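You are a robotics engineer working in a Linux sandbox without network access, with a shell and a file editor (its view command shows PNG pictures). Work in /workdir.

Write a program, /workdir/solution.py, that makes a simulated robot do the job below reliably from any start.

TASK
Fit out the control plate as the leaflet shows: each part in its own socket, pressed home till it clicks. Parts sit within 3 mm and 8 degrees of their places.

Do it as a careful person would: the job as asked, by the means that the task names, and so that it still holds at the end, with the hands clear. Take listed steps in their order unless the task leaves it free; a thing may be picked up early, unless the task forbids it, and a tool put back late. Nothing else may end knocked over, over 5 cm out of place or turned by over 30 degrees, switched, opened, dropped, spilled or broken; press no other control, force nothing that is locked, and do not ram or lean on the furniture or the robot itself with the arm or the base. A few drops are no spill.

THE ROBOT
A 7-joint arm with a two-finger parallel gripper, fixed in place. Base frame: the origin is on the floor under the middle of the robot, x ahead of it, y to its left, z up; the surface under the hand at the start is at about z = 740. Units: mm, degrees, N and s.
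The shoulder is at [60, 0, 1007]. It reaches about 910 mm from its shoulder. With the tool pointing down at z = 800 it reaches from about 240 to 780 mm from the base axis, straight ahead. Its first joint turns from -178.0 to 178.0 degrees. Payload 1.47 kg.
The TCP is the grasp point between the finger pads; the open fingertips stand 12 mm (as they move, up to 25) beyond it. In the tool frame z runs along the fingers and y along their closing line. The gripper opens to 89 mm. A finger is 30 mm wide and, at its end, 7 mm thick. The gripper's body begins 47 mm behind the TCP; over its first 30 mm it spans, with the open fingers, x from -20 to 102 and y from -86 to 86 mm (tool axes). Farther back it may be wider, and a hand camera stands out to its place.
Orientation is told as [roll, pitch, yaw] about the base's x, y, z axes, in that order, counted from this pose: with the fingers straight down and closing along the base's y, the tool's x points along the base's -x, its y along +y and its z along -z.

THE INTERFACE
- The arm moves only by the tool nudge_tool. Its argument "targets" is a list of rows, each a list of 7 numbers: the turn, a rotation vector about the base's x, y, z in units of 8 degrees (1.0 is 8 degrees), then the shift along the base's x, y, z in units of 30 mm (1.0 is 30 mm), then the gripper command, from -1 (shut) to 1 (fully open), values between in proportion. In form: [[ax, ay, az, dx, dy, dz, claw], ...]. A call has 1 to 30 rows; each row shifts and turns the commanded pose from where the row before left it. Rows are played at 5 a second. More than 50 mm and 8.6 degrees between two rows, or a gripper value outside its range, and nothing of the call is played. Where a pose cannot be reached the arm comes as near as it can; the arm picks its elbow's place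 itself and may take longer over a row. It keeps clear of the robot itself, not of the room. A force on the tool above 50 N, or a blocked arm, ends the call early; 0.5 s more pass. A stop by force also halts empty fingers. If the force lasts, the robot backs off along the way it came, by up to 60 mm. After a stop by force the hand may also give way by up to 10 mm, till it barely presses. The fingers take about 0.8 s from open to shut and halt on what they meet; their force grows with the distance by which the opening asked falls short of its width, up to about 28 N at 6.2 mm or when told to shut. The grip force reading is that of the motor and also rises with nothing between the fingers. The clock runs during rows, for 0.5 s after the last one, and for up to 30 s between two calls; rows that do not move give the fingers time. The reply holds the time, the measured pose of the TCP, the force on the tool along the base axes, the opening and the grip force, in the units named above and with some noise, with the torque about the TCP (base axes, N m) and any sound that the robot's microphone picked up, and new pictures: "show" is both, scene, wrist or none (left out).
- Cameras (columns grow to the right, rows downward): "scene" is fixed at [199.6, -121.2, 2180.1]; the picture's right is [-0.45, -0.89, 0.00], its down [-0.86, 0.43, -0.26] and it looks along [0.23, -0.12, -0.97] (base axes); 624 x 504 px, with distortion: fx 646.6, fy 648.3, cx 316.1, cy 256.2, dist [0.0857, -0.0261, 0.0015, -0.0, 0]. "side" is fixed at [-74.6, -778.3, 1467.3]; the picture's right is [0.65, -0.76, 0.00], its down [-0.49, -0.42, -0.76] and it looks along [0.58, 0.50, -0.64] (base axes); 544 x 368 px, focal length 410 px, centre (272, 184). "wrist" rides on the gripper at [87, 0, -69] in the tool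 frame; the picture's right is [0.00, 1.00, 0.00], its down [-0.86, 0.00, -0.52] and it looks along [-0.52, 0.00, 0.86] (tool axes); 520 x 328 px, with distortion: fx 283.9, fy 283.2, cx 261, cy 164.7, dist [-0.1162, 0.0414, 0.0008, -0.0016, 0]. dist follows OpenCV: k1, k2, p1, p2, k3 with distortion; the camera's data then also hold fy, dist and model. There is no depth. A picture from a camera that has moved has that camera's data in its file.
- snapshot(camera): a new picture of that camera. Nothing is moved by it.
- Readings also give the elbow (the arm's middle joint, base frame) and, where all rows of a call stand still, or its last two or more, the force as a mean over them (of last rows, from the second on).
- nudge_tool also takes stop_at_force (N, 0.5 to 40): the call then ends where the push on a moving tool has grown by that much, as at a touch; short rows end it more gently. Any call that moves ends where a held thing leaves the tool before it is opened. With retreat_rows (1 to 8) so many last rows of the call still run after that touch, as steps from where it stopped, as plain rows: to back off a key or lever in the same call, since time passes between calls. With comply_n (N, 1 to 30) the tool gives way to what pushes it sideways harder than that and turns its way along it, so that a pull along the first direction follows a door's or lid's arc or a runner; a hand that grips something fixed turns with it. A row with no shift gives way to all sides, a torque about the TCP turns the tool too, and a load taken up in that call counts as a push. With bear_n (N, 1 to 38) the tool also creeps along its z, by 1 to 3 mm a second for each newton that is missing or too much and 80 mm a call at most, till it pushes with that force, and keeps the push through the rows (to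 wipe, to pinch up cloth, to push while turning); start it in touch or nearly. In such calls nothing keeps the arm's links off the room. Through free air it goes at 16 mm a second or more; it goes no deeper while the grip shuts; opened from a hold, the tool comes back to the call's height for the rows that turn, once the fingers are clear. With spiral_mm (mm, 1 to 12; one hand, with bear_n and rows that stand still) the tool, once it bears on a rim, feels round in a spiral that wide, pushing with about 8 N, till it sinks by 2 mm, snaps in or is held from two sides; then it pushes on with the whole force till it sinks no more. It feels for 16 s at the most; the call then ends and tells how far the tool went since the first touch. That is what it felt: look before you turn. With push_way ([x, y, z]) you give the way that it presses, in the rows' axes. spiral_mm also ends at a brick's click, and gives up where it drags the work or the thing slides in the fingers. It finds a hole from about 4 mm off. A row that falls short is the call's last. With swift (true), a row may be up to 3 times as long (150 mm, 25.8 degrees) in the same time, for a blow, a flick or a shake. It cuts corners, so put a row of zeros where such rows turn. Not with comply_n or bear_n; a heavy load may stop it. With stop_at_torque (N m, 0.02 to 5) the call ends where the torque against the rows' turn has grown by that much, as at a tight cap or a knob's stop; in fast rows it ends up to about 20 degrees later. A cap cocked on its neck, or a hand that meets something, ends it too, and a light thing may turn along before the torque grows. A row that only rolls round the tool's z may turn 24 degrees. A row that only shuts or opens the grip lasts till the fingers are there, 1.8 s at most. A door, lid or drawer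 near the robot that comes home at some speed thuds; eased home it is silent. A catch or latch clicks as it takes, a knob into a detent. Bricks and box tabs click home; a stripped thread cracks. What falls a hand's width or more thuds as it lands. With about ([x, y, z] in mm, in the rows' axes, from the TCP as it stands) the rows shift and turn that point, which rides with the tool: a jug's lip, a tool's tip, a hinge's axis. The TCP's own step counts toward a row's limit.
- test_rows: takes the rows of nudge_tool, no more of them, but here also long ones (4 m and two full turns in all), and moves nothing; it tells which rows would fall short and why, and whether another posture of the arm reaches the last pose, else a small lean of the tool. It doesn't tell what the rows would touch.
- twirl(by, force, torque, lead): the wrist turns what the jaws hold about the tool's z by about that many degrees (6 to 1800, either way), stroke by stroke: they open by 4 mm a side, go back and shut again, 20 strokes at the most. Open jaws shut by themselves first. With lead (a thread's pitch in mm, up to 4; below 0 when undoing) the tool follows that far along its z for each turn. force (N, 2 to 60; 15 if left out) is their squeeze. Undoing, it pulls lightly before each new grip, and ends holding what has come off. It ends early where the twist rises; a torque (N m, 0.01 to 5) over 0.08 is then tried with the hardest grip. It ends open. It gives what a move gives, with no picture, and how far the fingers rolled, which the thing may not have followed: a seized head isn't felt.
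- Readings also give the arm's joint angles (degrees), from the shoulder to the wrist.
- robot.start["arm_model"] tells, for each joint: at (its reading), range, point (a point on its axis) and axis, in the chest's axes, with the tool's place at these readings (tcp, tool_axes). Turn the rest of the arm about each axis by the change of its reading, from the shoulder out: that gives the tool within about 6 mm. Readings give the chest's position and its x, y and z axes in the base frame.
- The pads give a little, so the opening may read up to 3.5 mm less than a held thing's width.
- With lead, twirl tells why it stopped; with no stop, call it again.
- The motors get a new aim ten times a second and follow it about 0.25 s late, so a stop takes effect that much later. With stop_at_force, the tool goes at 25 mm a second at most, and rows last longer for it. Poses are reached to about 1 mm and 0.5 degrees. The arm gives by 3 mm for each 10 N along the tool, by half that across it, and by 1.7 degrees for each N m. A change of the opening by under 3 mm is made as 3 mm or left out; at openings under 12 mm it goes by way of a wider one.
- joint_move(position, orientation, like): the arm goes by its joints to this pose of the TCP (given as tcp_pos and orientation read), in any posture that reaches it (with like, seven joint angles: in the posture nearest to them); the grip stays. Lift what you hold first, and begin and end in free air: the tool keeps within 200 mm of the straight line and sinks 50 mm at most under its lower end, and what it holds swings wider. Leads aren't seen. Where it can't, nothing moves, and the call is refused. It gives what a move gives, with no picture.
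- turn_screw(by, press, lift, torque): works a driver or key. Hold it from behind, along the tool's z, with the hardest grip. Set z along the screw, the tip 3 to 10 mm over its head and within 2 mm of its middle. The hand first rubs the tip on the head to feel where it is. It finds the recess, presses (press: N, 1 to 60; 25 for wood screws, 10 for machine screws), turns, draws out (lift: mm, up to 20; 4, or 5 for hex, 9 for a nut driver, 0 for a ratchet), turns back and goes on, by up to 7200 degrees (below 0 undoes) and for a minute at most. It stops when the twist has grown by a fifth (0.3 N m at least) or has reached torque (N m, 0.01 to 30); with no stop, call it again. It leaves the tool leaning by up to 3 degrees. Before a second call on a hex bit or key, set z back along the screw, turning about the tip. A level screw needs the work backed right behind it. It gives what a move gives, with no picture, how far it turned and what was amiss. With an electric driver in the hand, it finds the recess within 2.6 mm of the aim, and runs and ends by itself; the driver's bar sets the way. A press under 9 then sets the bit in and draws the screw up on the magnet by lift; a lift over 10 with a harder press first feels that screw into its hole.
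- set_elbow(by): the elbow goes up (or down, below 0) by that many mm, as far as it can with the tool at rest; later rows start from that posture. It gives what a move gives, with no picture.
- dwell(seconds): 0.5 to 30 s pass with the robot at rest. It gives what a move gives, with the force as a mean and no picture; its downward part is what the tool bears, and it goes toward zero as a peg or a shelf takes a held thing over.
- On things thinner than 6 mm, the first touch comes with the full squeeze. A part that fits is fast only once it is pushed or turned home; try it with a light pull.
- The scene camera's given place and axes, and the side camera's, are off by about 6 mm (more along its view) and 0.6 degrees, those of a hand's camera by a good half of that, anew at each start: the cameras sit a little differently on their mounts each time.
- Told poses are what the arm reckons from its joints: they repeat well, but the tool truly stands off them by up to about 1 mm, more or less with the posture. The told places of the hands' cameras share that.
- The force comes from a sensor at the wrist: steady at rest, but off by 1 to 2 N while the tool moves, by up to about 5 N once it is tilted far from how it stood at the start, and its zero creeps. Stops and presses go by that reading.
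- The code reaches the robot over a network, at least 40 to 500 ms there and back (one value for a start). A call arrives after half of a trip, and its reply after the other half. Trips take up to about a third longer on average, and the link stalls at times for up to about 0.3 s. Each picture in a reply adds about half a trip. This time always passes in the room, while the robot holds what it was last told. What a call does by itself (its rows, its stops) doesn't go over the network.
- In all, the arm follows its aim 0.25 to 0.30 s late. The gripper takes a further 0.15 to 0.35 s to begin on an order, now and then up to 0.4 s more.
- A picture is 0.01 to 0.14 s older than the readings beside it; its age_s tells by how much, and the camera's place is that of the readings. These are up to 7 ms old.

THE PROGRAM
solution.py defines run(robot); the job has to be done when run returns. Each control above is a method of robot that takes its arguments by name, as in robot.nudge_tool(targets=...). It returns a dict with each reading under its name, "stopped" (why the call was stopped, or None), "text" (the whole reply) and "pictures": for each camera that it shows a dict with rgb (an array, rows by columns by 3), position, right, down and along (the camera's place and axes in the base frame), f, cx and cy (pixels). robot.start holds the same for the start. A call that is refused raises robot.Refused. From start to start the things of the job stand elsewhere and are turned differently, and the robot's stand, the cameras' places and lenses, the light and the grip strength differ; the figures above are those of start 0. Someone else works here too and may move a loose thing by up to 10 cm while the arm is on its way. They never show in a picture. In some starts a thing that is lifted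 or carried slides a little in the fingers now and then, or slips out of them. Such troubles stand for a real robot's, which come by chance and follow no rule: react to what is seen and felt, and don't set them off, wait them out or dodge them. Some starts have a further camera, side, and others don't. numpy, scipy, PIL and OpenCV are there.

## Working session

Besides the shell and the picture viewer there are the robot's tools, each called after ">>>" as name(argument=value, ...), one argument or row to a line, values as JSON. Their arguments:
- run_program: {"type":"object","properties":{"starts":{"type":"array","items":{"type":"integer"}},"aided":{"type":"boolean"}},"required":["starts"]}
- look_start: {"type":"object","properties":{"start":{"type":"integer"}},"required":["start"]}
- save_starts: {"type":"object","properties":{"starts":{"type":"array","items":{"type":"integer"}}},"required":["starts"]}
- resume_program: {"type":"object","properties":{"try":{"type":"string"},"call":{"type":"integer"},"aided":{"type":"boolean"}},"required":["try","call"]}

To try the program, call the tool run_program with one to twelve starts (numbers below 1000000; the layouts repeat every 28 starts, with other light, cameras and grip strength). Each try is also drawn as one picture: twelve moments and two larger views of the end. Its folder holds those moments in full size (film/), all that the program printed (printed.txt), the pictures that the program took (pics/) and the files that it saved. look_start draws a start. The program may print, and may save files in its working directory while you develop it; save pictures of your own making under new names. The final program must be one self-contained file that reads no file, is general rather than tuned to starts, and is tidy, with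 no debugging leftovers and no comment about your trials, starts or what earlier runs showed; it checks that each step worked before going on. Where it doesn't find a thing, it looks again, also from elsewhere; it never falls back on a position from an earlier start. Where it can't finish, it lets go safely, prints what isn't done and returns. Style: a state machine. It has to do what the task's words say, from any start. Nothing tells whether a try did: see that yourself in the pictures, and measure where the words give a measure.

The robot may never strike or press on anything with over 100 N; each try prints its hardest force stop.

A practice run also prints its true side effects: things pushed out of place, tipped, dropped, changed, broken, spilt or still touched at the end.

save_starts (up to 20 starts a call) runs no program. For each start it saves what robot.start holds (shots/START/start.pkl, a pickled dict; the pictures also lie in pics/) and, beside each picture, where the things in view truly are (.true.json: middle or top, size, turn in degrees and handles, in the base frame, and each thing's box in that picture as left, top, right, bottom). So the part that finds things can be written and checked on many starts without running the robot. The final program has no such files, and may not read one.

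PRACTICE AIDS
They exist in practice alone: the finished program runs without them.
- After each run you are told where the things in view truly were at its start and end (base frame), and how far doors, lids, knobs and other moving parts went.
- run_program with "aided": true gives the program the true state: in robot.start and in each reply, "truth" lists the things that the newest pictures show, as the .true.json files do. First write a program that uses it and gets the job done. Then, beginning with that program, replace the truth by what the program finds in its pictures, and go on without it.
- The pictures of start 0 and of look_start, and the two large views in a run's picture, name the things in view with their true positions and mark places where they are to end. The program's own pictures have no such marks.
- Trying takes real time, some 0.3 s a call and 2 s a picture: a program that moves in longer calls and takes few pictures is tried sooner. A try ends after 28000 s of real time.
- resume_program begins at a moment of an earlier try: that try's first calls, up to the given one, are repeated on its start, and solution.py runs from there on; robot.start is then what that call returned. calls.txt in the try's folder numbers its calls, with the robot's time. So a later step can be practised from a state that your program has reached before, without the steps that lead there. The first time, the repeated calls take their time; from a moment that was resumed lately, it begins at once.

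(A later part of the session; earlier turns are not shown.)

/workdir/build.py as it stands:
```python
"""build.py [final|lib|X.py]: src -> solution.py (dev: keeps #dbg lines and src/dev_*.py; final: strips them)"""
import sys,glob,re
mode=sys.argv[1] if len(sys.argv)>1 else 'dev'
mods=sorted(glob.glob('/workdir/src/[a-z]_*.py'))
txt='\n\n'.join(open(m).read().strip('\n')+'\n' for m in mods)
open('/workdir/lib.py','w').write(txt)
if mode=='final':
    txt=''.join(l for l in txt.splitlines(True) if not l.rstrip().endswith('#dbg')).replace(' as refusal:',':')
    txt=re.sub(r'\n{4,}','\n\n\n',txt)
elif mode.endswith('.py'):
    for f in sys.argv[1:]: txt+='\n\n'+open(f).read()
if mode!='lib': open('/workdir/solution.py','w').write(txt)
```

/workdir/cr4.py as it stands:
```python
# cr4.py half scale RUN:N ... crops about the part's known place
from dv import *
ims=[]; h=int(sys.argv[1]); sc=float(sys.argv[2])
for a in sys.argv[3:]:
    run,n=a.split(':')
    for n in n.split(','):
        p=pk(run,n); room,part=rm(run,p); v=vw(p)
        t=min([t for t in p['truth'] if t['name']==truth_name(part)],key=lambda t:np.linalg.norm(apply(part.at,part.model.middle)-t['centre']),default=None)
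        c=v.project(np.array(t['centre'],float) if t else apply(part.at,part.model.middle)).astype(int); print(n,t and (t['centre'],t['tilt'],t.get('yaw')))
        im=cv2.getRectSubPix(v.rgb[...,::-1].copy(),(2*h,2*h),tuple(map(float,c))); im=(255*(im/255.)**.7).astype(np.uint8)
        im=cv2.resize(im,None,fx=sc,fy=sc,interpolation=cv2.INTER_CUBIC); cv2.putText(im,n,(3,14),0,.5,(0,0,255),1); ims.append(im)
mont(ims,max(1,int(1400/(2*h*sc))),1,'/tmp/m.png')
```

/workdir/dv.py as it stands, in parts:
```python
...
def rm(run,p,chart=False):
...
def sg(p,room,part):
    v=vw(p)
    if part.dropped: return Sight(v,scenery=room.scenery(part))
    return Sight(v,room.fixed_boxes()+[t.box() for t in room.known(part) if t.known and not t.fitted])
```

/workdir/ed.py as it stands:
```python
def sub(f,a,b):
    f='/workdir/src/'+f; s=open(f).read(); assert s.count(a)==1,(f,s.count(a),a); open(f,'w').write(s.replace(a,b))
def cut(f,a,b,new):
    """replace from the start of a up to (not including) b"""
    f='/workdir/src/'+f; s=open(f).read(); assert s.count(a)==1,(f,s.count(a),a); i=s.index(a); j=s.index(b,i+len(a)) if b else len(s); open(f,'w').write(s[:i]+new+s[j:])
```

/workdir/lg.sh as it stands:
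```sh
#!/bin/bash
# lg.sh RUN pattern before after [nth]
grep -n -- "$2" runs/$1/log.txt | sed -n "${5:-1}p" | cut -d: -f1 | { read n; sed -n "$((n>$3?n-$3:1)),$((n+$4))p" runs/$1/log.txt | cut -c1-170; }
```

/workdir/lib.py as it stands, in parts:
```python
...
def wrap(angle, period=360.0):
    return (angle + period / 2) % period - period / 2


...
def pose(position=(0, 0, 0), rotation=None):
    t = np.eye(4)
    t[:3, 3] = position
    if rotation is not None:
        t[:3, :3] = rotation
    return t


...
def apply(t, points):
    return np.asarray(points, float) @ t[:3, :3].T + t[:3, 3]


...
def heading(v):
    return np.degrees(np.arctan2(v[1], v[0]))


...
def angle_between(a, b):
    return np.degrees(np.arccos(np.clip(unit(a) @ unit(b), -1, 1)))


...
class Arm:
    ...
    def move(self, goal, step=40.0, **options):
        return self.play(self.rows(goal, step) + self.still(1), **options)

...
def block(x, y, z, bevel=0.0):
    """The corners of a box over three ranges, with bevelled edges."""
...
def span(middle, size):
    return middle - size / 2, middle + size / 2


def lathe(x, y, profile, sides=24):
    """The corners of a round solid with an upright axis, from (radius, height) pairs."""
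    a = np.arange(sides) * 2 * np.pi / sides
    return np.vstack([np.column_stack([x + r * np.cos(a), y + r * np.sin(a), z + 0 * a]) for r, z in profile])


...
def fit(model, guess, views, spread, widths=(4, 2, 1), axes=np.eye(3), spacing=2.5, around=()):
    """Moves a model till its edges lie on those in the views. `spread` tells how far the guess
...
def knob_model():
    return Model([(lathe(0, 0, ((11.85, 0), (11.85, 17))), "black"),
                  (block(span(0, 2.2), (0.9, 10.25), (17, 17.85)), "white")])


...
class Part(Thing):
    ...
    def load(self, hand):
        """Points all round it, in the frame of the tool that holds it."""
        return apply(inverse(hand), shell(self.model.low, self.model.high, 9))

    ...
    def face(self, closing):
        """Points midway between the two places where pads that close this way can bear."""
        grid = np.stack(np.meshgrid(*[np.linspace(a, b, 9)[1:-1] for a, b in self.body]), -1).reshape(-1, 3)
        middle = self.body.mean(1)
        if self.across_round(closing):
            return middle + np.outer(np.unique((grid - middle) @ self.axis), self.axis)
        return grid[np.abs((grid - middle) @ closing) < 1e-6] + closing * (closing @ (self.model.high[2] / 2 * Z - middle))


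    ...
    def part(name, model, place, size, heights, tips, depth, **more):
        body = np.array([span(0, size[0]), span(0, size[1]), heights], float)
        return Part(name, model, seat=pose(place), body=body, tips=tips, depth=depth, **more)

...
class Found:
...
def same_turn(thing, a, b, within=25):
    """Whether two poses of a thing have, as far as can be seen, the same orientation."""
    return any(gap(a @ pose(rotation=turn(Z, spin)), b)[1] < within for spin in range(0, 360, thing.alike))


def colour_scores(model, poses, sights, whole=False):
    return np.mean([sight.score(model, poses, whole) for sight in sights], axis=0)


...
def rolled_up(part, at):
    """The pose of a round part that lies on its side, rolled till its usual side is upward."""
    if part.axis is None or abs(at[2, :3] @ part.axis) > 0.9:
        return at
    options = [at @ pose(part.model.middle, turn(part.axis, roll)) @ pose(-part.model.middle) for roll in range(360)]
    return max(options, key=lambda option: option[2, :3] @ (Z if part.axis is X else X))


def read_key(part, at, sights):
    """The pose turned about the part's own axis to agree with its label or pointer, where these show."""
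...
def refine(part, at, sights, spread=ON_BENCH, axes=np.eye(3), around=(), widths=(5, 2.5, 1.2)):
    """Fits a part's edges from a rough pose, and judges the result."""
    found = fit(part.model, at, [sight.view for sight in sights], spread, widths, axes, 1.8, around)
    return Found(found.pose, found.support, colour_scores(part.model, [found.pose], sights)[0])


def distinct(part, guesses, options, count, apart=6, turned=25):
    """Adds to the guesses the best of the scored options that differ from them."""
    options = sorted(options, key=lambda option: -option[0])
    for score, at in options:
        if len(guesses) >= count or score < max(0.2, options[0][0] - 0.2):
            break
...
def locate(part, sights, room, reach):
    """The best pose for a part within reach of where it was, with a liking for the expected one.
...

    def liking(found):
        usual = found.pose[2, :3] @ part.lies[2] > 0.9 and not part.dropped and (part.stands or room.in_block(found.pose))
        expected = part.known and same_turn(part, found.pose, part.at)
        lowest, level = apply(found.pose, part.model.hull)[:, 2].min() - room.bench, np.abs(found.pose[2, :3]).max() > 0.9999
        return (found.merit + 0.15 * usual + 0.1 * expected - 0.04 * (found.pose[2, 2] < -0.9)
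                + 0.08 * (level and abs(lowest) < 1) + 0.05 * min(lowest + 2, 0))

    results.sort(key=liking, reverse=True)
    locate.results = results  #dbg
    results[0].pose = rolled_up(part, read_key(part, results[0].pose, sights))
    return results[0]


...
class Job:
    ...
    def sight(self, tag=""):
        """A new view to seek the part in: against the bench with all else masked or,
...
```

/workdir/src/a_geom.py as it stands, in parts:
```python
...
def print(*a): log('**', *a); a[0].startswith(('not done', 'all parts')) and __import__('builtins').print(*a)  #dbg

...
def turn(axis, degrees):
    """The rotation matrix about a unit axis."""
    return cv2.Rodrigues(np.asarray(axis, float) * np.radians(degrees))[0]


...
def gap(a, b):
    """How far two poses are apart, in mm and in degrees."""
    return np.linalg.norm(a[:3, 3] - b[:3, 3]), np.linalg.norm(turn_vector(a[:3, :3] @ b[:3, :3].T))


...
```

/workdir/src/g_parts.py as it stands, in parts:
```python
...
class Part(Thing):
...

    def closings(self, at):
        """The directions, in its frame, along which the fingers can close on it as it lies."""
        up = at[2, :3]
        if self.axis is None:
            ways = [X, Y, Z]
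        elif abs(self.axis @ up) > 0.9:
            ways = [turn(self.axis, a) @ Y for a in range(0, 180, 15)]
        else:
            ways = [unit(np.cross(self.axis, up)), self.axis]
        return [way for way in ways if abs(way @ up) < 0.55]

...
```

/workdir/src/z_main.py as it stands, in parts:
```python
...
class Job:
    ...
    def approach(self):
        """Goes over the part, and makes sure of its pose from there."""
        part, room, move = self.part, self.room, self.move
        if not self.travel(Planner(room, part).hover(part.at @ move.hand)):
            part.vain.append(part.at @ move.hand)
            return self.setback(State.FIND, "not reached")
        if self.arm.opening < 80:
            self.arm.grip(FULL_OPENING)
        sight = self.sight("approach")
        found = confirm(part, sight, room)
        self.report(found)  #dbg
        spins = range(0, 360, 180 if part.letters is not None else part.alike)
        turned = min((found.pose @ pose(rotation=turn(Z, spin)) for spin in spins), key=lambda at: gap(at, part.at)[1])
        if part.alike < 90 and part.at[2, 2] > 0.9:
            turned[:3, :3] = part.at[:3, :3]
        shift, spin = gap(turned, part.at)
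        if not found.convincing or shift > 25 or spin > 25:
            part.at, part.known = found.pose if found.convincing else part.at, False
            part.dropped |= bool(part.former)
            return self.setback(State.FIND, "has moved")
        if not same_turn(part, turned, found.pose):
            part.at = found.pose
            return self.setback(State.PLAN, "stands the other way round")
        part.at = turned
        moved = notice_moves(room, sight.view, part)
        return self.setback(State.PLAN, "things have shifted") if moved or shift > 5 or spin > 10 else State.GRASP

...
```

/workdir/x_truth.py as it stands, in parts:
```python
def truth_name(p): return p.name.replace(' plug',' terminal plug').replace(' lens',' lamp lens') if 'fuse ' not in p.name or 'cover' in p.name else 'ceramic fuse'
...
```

```bash
cd /workdir && for r in 30 31 37; do ./lg.sh 019_start$r "card: stayed" 7 10; echo; done; ./lg.sh 019_start75 "not reached" 6 10; for f in runs/01[3-9]_*/log.txt; do awk -v f=$f '/ INSERT /{p=$4} p=="fuse"&&/pushed/{print substr(f,6,3),$0}' $f; done | python3 -c "
import sys,re,collections
d=collections.defaultdict(list)
for l in sys.stdin:
    v=[float(x) for x in re.findall(r'-?[\d.]+',l)]; d[l[:3]].append((round(v[3],1),int(v[-1])))
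for k in d: print(k,sorted(d[k]))"
```

```text
   route (55, 3, [[118, 298], [-1, 130], [-1, 46]])
   v 23 held
   held [-0.16 0.17 -0.01 1.01 0.03 0.04] 0.61 0.58
   plate [-0.03 -0.26 0.42] 0.11 0.61
147 #79 INSERT flame card
   ready [-0.11 0.38 9.8 ] aim [-0.28 0.11 0. ]
   pushed [0.69 0.18 6.6 ] [-0.5 0.2 1.6] 0
** flame card: stayed on the rim of its socket
155 #83 CARRY flame card
   v 24 held
   held [ 0.15 0.28 -0.01 0.59 0.01 0.02] 0.61 0.6
   plate [-0.02 -0.08 0.1 ] 0.11 0.6
157 #85 INSERT flame card
   ready [-0.48 -0.21 10.64] aim [-0.5 -0.05 0. ]
   ~ 163.8 snap stopped in row 18: the force on the tool changed by as much [ 407.1 -145.1 815.6]
   pushed [ 0.02 -0.91 -0.26] [ 0.3 -0.4 0.7] 1
168 #90 CHECK flame card
   v 25 check

   route (55, 2, [[234, 41], [-1, 46]])
   v 22 held
   held [-0.41 0.06 -0. 0.17 -0.05 -0.26] 0.76 0.69
   plate [ 0.17 -0.5 -0.08] 0.09 0.76
160 #82 INSERT flame card
   ready [-0.08 0.06 9.84] aim [-0.3 0.02 0. ]
   pushed [0.72 0.06 7.14] [-0.8 -0.2 1. ] 0
** flame card: stayed on the rim of its socket
168 #86 CARRY flame card
   v 23 held
   held [ 0.13 -0.16 -0.16 0.04 -0.17 0.04] 0.76 0.69
   plate [-0.11 0.36 -0.3 ] 0.11 0.76
170 #88 INSERT flame card
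   ready [-0.99 0.09 10.42] aim [-0.7 -0.01 -0. ]
   ~ 176.5 snap  [600.1 -41.8 816.1]
   pushed [ 0.21 -0.21 0.32] [-3.2 -0.7 15.4] 1
185 #96 CHECK flame card
   v 24 check

   route (90, 3, [[-247, -210], [-185, 46], [-1, 46]])
   v 22 held
   held [ 0.07 -0.05 -0.01 -0.62 0.03 0.55] 0.67 0.63
   plate [ 0.6 -0.25 -0.25] 0.24 0.63
150 #77 INSERT flame card
   ready [-0.05 0.8 9.59] aim [-0.24 0.17 0. ]
   pushed [ 1.05 -1.9 7.29] [-0.7 0.7 2. ] 0
** flame card: stayed on the rim of its socket
164 #85 CARRY flame card
   v 23 held
   held [-0.09 0.04 -0.02 0.24 0.01 0.09] 0.66 0.63
   plate [ 0.04 -0.2 0.03] 0.23 0.63
166 #87 INSERT flame card
   ready [-0.45 0.11 9.32] aim [-0.24 0.17 0. ]
   ~ 172.2 snap  [ 464.8 -287.8 813.5]
   pushed [ 0.05 0.11 -0.18] [-2.6 3. 16.4] 1
179 #94 CHECK flame card
   v 24 check

   found [ 0.54 -0.54 0.15] 1.37 up [0. 1. 0.] 0.69 0.91 rival -0.32 key 
542 #347 PLAN brown plug
   move [398. 33. 749.] 60 50.0 30.0 50.0 (-30, array([450., 55.]))
542 #347 APPROACH brown plug
   hop by rows [ 44.8 6.5 1. 172.5 53.6 -37.1 13.6] [ 59.5 21.31 0. 175.26 72.22 -63.89 18.24]
   HOP OFF [ 59.5 21.31 0. 175.26 72.22 -63.89 18.24] [ 18. 23.2 34.2 172.7 67.7 -69.9 10.4]
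** brown plug: not reached
549 #351 FIND brown plug
   v 51 find
   found [0.03 0.41 0.12] 0.29 up [0. 1. 0.] 0.69 0.91 rival -0.33 key 
557 #358 PLAN brown plug
   move [398. 34. 749.] 0 50.0 30.0 50.0 (0, array([460., 65.]))
557 #358 APPROACH brown plug
   v 52 approach
   found [ 0.16 -0.91 -0.03] 0.44 up [0. 1. 0.] 0.8 0.93 rival -1.73 key 
563 #361 GRASP brown plug
   grip [-0.45 0.45 -0.49] 30.1 27.4 [-0.5 0.6 -0.1]
013 [(-0.7, 1), (-0.5, 1), (-0.2, 1), (-0.2, 1), (-0.2, 1), (0.2, 1), (0.4, 1), (0.5, 1), (0.6, 1), (0.7, 1), (0.7, 1), (2.6, 0), (4.4, 1), (4.9, 0)]
014 [(-0.6, 1), (-0.5, 1), (-0.5, 1), (-0.5, 1), (-0.5, 1), (-0.5, 1), (-0.4, 1), (-0.4, 1), (-0.3, 1), (-0.2, 1), (-0.1, 1), (0.1, 1), (0.3, 1), (0.4, 1), (0.5, 1), (0.7, 1), (0.7, 1), (0.9, 0), (1.0, 1), (1.6, 0), (4.8, 0), (4.8, 0), (4.8, 0), (5.0, 0), (5.1, 0)]
015 [(-0.9, 1), (-0.9, 1), (-0.7, 1), (-0.7, 1), (-0.7, 1), (-0.7, 1), (-0.7, 1), (-0.7, 1), (-0.6, 1), (-0.6, 1), (-0.4, 1), (-0.4, 1), (-0.4, 1), (-0.3, 1), (-0.3, 1), (-0.2, 1), (-0.1, 1), (0.1, 1), (0.2, 1), (0.2, 1), (0.2, 1), (0.3, 1), (0.5, 1), (0.5, 1), (0.6, 1), (0.7, 1), (0.8, 1), (0.9, 1), (0.9, 1), (0.9, 1), (1.7, 0), (1.9, 0), (2.0, 0), (2.2, 0), (2.5, 0), (4.4, 0), (4.7, 0), (4.9, 0), (5.0, 0), (5.2, 0), (5.2, 0), (5.3, 0)]
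017 [(-0.7, 1), (-0.7, 1), (-0.6, 1), (-0.6, 1), (-0.5, 1), (-0.4, 1), (-0.2, 1), (-0.1, 1), (-0.1, 1), (-0.1, 1), (0.1, 1), (0.1, 1), (0.5, 1), (0.6, 1), (0.6, 1), (1.0, 1), (1.6, 0), (2.1, 0), (2.2, 0), (2.2, 0), (2.3, 0), (2.4, 0), (2.6, 0), (2.8, 0), (3.1, 0), (3.7, 0), (4.0, 0), (4.1, 0), (4.2, 0), (4.2, 0), (4.3, 0), (4.3, 0), (4.4, 0), (4.4, 0), (4.6, 0), (4.7, 0), (5.0, 0)]
019 [(-0.8, 1), (-0.7, 1), (-0.6, 1), (-0.6, 1), (-0.6, 1), (-0.5, 1), (-0.5, 1), (-0.4, 1), (-0.4, 1), (-0.4, 1), (-0.4, 1), (-0.3, 1), (-0.3, 1), (-0.3, 1), (-0.2, 1), (-0.0, 1), (0.1, 1), (0.3, 1), (0.6, 1), (0.6, 1), (0.6, 1), (0.6, 1), (0.7, 1), (0.8, 1), (0.8, 1), (1.0, 0), (1.0, 1), (1.3, 0), (4.0, 0), (4.9, 0)]
```

```bash
cd /workdir && python3 - <<'E'
from ed import *
sub('f_things.py','''                  (block(span(0, 2.2), (0.9, 10.25), (17, 17.85)), "white")])''','''                  (block(span(0, 2.2), (0.9, 10.25), (17, 17.85)), "white"),
                  (lathe(0, 0, ((3.6, -0.05), (3.6, 0)), 12), "hole")])''')
sub('i_find.py','''    """Whether two poses of a thing have, as far as can be seen, the same orientation."""
''','''    """Whether two poses of a thing have, as far as its shape tells, the same orientation."""
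    if thing.axis is Z:
        return angle_between(a[:3, 2], b[:3, 2]) < within
''')
sub('i_find.py','''    found = fit(part.model, at, [sight.view for sight in sights], spread, widths, axes, 1.8, around)
    return Found(found.pose, found.support, colour_scores(part.model, [found.pose], sights)[0])
''','''    found = fit(part.model, at, [sight.view for sight in sights], spread, widths, axes, 1.8, around)
    return Found(found.pose, found.support, colour_scores(part.model, [found.pose], sights)[0])


def keyed(part, found, sights, around):
    """A result turned about the part's own axis to agree with its label or pointer, and judged anew."""
    at = read_key(part, found.pose, sights)
    return found if at is found.pose else refine(part, at, sights, around=around, widths=())
''')
sub('i_find.py','''    results.sort(key=liking, reverse=True)
    locate.results = results  #dbg
    results[0].pose = rolled_up(part, read_key(part, results[0].pose, sights))
    return results[0]
''','''    results = [keyed(part, found, sights, scenery) for found in results]
    locate.results = results  #dbg
    best = max(results, key=liking)
    return Found(rolled_up(part, best.pose), best.support, best.colour)
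''')
sub('g_parts.py','''        return grid[np.abs((grid - middle) @ closing) < 1e-6] + closing * (closing @ (self.model.high[2] / 2 * Z - middle))
''','''        section = grid[np.abs((grid - middle) @ closing) < 1e-6] - middle
        return section / 2 + Z * self.model.high[2] / 2 if abs(closing[2]) > 0.9 else section + middle
''')
sub('g_parts.py','''        """Points midway between the two places where pads that close this way can bear."""''','''        """Points midway between the two places where pads that close this way can bear.
        From below they bear on the pins or the nose alone."""''')
E
python3 build.py lib; cat > tl3.py <<'E'
# tl3.py PATTERN.. : re-run locate on recorded find views, compare the up direction with the truth
from dv import *
import lib
for f in sorted(sum((glob.glob(f'runs/{g}') for g in sys.argv[1:]),[])):
    p=pickle.load(open(f,'rb')); run=f.split('/')[1]; room,part=rm(run,p)
    S=sg(p,room,part); fo=locate(part,[S],room,150); m=apply(fo.pose,part.model.middle)
    t=min([t for t in p['truth'] if t['name']==truth_name(part)],key=lambda t:np.linalg.norm(m-t['centre']),default=None)
    tilt=angle_between(fo.pose[:3,2],Z)
    rival=max([r.merit for r in lib.locate.results if not same_turn(part,r.pose,fo.pose)],default=0)
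    print(f[5:24],part.name,(m-t['centre']).round(1) if t else None,'tilt',round(tilt),t and t['tilt'],'yaw',t and round(wrap(heading(fo.pose[:3,0])-t['yaw'])),f'{fo.support:.2f} {fo.colour:.2f} lead {fo.merit-rival:.2f}')
E
timeout 570 python3 tl3.py "01[579]*/v*_find_timer*"
```

```text
015_start29/v100_fi timer knob [-0.4  0.4  0.2] tilt 0 0 yaw 0 0.84 0.69 lead 0.22
015_start38/v093_fi timer knob [-0.3 -0.2  0. ] tilt 0 0 yaw -1 0.86 0.75 lead 0.14
015_start40/v086_fi timer knob [ 0.8 -0.3  0.3] tilt 0 0 yaw -1 0.81 0.76 lead 0.20
015_start41/v225_fi timer knob [-0.2  1.6  1.2] tilt 0 0 yaw 1 0.78 0.73 lead 0.14
015_start42/v103_fi timer knob [-0.8  0.3  0.2] tilt 0 0 yaw 1 0.87 0.66 lead 0.21
015_start43/v090_fi timer knob [-0.2 -0.4  0. ] tilt 0 0 yaw -1 0.84 0.73 lead 0.17
015_start45/v087_fi timer knob [-0.3  0.3  0.5] tilt 0 0 yaw 1 0.84 0.72 lead 0.17
015_start46/v210_fi timer knob [-0.3  0.2 -0.3] tilt 0 0 yaw 2 0.74 0.70 lead 0.08
015_start47/v216_fi timer knob [ 0.2 -1.2  0.9] tilt 0 0 yaw -1 0.85 0.79 lead 0.17
015_start48/v089_fi timer knob [-0.2  0.1 -0.2] tilt 0 0 yaw 0 0.83 0.75 lead 0.18
015_start49/v085_fi timer knob [ 0.1 -0.   0.7] tilt 0 0 yaw -1 0.84 0.74 lead 0.17
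017_start28/v108_fi timer knob [-0.4  0.8  0.8] tilt 0 0 yaw 0 0.84 0.79 lead 0.14
017_start51/v115_fi timer knob [-0.8 -0.6 -0.1] tilt 0 0 yaw 0 0.85 0.78 lead 0.16
017_start52/v089_fi timer knob [ 0.1 -0.1 -0. ] tilt 0 0 yaw 0 0.81 0.75 lead 0.08
017_start53/v119_fi timer knob [-0.3 -0.1  0.7] tilt 0 0 yaw -1 0.81 0.69 lead 0.16
017_start54/v142_fi timer knob [-0.2  0.1  0.5] tilt 0 0 yaw 1 0.83 0.82 lead 0.14
017_start55/v104_fi timer knob [-0.2  0.5  0.9] tilt 0 0 yaw 0 0.86 0.80 lead 0.13
019_start30/v093_fi timer knob [-1.3 -0.7  0.4] tilt 0 0 yaw 1 0.75 0.69 lead 0.10
019_start31/v088_fi timer knob [-0.1  1.2  1.5] tilt 0 0 yaw 1 0.83 0.65 lead 0.16
019_start36/v089_fi timer knob [ 0.1 -0.2  0.2] tilt 0 0 yaw 1 0.85 0.74 lead 0.19
019_start36/v095_fi timer knob [-0.3  0.1  0.3] tilt 180 180 yaw -125 0.79 0.79 lead 0.35
019_start36/v099_fi timer knob [-0.2  0.2  1.2] tilt 90 90 yaw -107 0.81 0.78 lead 0.06
019_start36/v102_fi timer knob [-0.3  0.3  1.2] tilt 90 90 yaw -107 0.82 0.78 lead 0.06
019_start36/v105_fi timer knob [-0.4  0.7  1.2] tilt 90 90 yaw -106 0.81 0.79 lead 0.07
019_start36/v108_fi timer knob [0.1 0.5 1.2] tilt 90 90 yaw -105 0.83 0.78 lead 0.07
019_start36/v111_fi timer knob [-0.3  0.4  1.2] tilt 90 90 yaw -106 0.82 0.79 lead 0.06
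019_start36/v114_fi timer knob [-0.4  0.   1.2] tilt 90 90 yaw -105 0.81 0.79 lead 0.07
019_start36/v117_fi timer knob [-0.1  0.2  1.2] tilt 90 90 yaw -106 0.82 0.79 lead 0.06
019_start36/v120_fi timer knob [0.  0.1 1.2] tilt 90 90 yaw -105 0.82 0.79 lead 0.07
019_start36/v123_fi timer knob [-0.1  0.3  1.2] tilt 90 90 yaw -105 0.81 0.78 lead 0.05
019_start36/v126_fi timer knob [-0.4  0.3  1.2] tilt 90 90 yaw -106 0.82 0.77 lead 0.05
019_start36/v129_fi timer knob [-0.2  0.3  1.2] tilt 90 90 yaw -107 0.82 0.78 lead 0.06
019_start36/v132_fi timer knob [-0.3  0.4  1.2] tilt 90 90 yaw -106 0.82 0.79 lead 0.06
019_start36/v135_fi timer knob [-0.3  0.1  1.2] tilt 90 90 yaw -105 0.81 0.80 lead 0.06
019_start36/v138_fi timer knob [-0.2  0.3  1.2] tilt 90 90 yaw -104 0.81 0.79 lead 0.06
019_start36/v141_fi timer knob [-0.3  0.4  1.2] tilt 90 90 yaw -106 0.81 0.78 lead 0.06
019_start36/v144_fi timer knob [-0.   0.4  1.2] tilt 90 90 yaw -106 0.81 0.79 lead 0.05
019_start36/v147_fi timer knob [-0.4  0.4  1.2] tilt 90 90 yaw -105 0.82 0.77 lead 0.04
019_start36/v150_fi timer knob [-0.5  0.4  1.2] tilt 90 90 yaw -84 0.82 0.79 lead 0.06
019_start36/v153_fi timer knob [-0.3  0.4  1.2] tilt 90 90 yaw -82 0.81 0.78 lead 0.06
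019_start36/v156_fi timer knob [-0.2  0.4  1.2] tilt 90 90 yaw -106 0.82 0.78 lead 0.05
019_start36/v159_fi timer knob [-0.2  0.2  1.2] tilt 90 90 yaw -105 0.82 0.79 lead 0.06
019_start36/v162_fi timer knob [-0.3  0.2  1.2] tilt 90 90 yaw -105 0.81 0.79 lead 0.06
019_start36/v165_fi timer knob [-0.2  0.3  1.2] tilt 90 90 yaw -105 0.81 0.79 lead 0.05
019_start37/v106_fi timer knob [-0.8  0.6 -0.8] tilt 0 0 yaw -2 0.80 0.71 lead 0.12
019_start44/v088_fi timer knob [ 0.3 -0.8  0.3] tilt 0 0 yaw 0 0.84 0.75 lead 0.20
019_start50/v087_fi timer knob [ 0.5  0.1 -0.3] tilt 0 0 yaw 1 0.80 0.77 lead 0.17
019_start69/v084_fi timer knob [-0.3 -0.5 -0.1] tilt 0 0 yaw -1 0.72 0.71 lead 0.19
019_start74/v195_fi timer knob [0.1 0.1 0.2] tilt 0 0 yaw 0 0.83 0.84 lead 0.17
019_start75/v089_fi timer knob [ 0.6 -1.   0.6] tilt 0 0 yaw -1 0.85 0.77 lead 0.19
019_start82/v088_fi timer knob [ 0.1 -1.2 -0. ] tilt 0 0 yaw 1 0.87 0.80 lead 0.17
```

```bash
cd /workdir && python3 - <<'E'
from ed import *
sub('z_main.py','''        spins = range(0, 360, 180 if part.letters is not None else part.alike)
        turned = min((found.pose @ pose(rotation=turn(Z, spin)) for spin in spins), key=lambda at: gap(at, part.at)[1])
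        if part.alike < 90 and part.at[2, 2] > 0.9:
            turned[:3, :3] = part.at[:3, :3]
        shift, spin = gap(turned, part.at)
        if not found.convincing or shift > 25 or spin > 25:
''','''        turned = part.spun_back(found.pose)
        shift, spin = gap(turned, part.at)
        if not found.convincing or shift > 25 or spin > 25:
            part.vain.append(part.at @ move.hand)
''')
sub('g_parts.py','''    def closings(self, at):
''','''    def spun_back(self, at):
        """Of the poses in which it is taken just as in this one, the nearest to where it was."""
        all_round = self.axis is Z and (self.alike < 360 or at[2, 2] < 0.9)
        spins = range(0, 360, 1 if all_round else 180 if self.letters is not None else self.alike)
        return min((at @ pose(rotation=turn(Z, spin)) for spin in spins), key=lambda spun: gap(spun, self.at)[1])

    def closings(self, at):
''')
E
python3 build.py lib; (timeout 560 python3 tl3.py "019*/v*_find_*lens*" "019_start3*/v*_find_*relay*" > /tmp/a.txt & timeout 560 python3 tl3.py "019_start[4-8]*/v*_find_*relay*" "019*/v*_find_*cover*" > /tmp/b.txt; wait); cat /tmp/a.txt /tmp/b.txt | awk '{print}' | cut -c1-120 | sort -k2,3 | awk 'NR%2' | head -50
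```

```text
019_start30/v037_fi blue relay [-1.2  0.3  0.4] tilt 90 90 yaw 144 0.62 0.94 lead 0.07
019_start36/v035_fi blue relay [-0.4  0.1  0.3] tilt 90 90 yaw 43 0.55 0.94 lead 0.05
019_start44/v032_fi blue relay [ 0.1 -0.9  0.4] tilt 90 90 yaw 20 0.54 0.96 lead 0.08
019_start69/v030_fi blue relay [-0.6  0.7  0.1] tilt 90 90 yaw -54 0.66 0.96 lead 0.05
019_start75/v030_fi blue relay [ 0.1 -0.9  0.7] tilt 90 90 yaw -88 0.65 0.96 lead 0.09
019_start30/v079_fi fuse cover [-0.1  0.1  0.2] tilt 0 0 yaw 179 0.56 0.75 lead 0.00
019_start36/v075_fi fuse cover [-0.4  0.3 -0.3] tilt 0 0 yaw 0 0.78 0.82 lead 0.01
019_start44/v074_fi fuse cover [-0.6 -1.8  0.1] tilt 0 0 yaw 0 0.62 0.90 lead -0.01
019_start69/v072_fi fuse cover [-0.3  0.4 -0.1] tilt 0 0 yaw 180 0.70 0.90 lead -0.00
019_start82/v074_fi fuse cover [-1.2 -0.5 -0.9] tilt 0 0 yaw 180 0.70 0.91 lead 0.00
019_start31/v084_fi green lens [-0.4  1.1  1.4] tilt 0 0 yaw -148 0.70 0.91 lead 0.25
019_start37/v102_fi green lens [-0.9  0.3 -0.9] tilt 0 0 yaw 155 0.52 0.91 lead 0.10
019_start50/v083_fi green lens [-0.1  0.4 -0.4] tilt 0 0 yaw -89 0.62 0.91 lead 0.16
019_start74/v191_fi green lens [ 0.3 -0.6  0.1] tilt 0 0 yaw -75 0.60 0.90 lead 0.16
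019_start82/v082_fi green lens [ 0.9 -1.6 -0.2] tilt 0 0 yaw -19 0.79 0.87 lead 0.44
019_start30/v028_fi orange relay [-1.3  0.3  0.6] tilt 90 90 yaw -120 0.64 0.97 lead 0.06
019_start31/v025_fi orange relay [0.7 1.  1.7] tilt 90 90 yaw -11 0.74 0.97 lead 0.08
019_start36/v026_fi orange relay [-0.3 -0.6  0.5] tilt 90 90 yaw -32 0.74 0.91 lead 0.02
019_start37/v025_fi orange relay [-0.6  0.6 -0.5] tilt 90 90 yaw -135 0.69 0.95 lead 0.05
019_start50/v024_fi orange relay [-0.4  0.2  0.1] tilt 90 90 yaw -36 0.67 0.97 lead 0.07
019_start74/v024_fi orange relay [1.  0.  0.6] tilt 90 90 yaw -59 0.67 0.96 lead 0.05
019_start82/v024_fi orange relay [-0.2 -1.8  0.1] tilt 90 90 yaw -69 0.71 0.97 lead 0.05
019_start31/v078_fi red lens [1.1 1.6 1.4] tilt 0 0 yaw 75 0.71 0.89 lead 0.25
019_start37/v098_fi red lens [-0.6  1.2 -0.9] tilt 0 0 yaw 130 0.65 0.91 lead 0.21
019_start50/v079_fi red lens [-0.1  0.3 -0.4] tilt 0 0 yaw 117 0.66 0.88 lead 0.16
019_start74/v187_fi red lens [0.6 0.1 0.1] tilt 0 0 yaw -167 0.68 0.90 lead 0.24
019_start82/v078_fi red lens [-0.4 -1.2 -0.3] tilt 0 0 yaw -115 0.72 0.91 lead 0.27
019_start31/v037_fi yellow relay [0.9 0.7 1.8] tilt 90 90 yaw -38 0.71 0.98 lead 0.08
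019_start37/v039_fi yellow relay [-0.1  0.3 -0.4] tilt 90 90 yaw -144 0.62 0.96 lead 0.04
019_start50/v036_fi yellow relay [0.3 0.  0.1] tilt 90 90 yaw -72 0.68 0.98 lead 0.08
019_start74/v037_fi yellow relay [0.4 0.2 0.5] tilt 90 90 yaw 72 0.68 0.98 lead 0.08
019_start82/v040_fi yellow relay [-1.  -1.3 -0.1] tilt 90 90 yaw -66 0.61 0.97 lead 0.05
```

```bash
cd /workdir && python3 build.py && python3 -m py_compile solution.py && cat > ok.py <<'E'
E
rm ok.py
```

```text
(no output)
```

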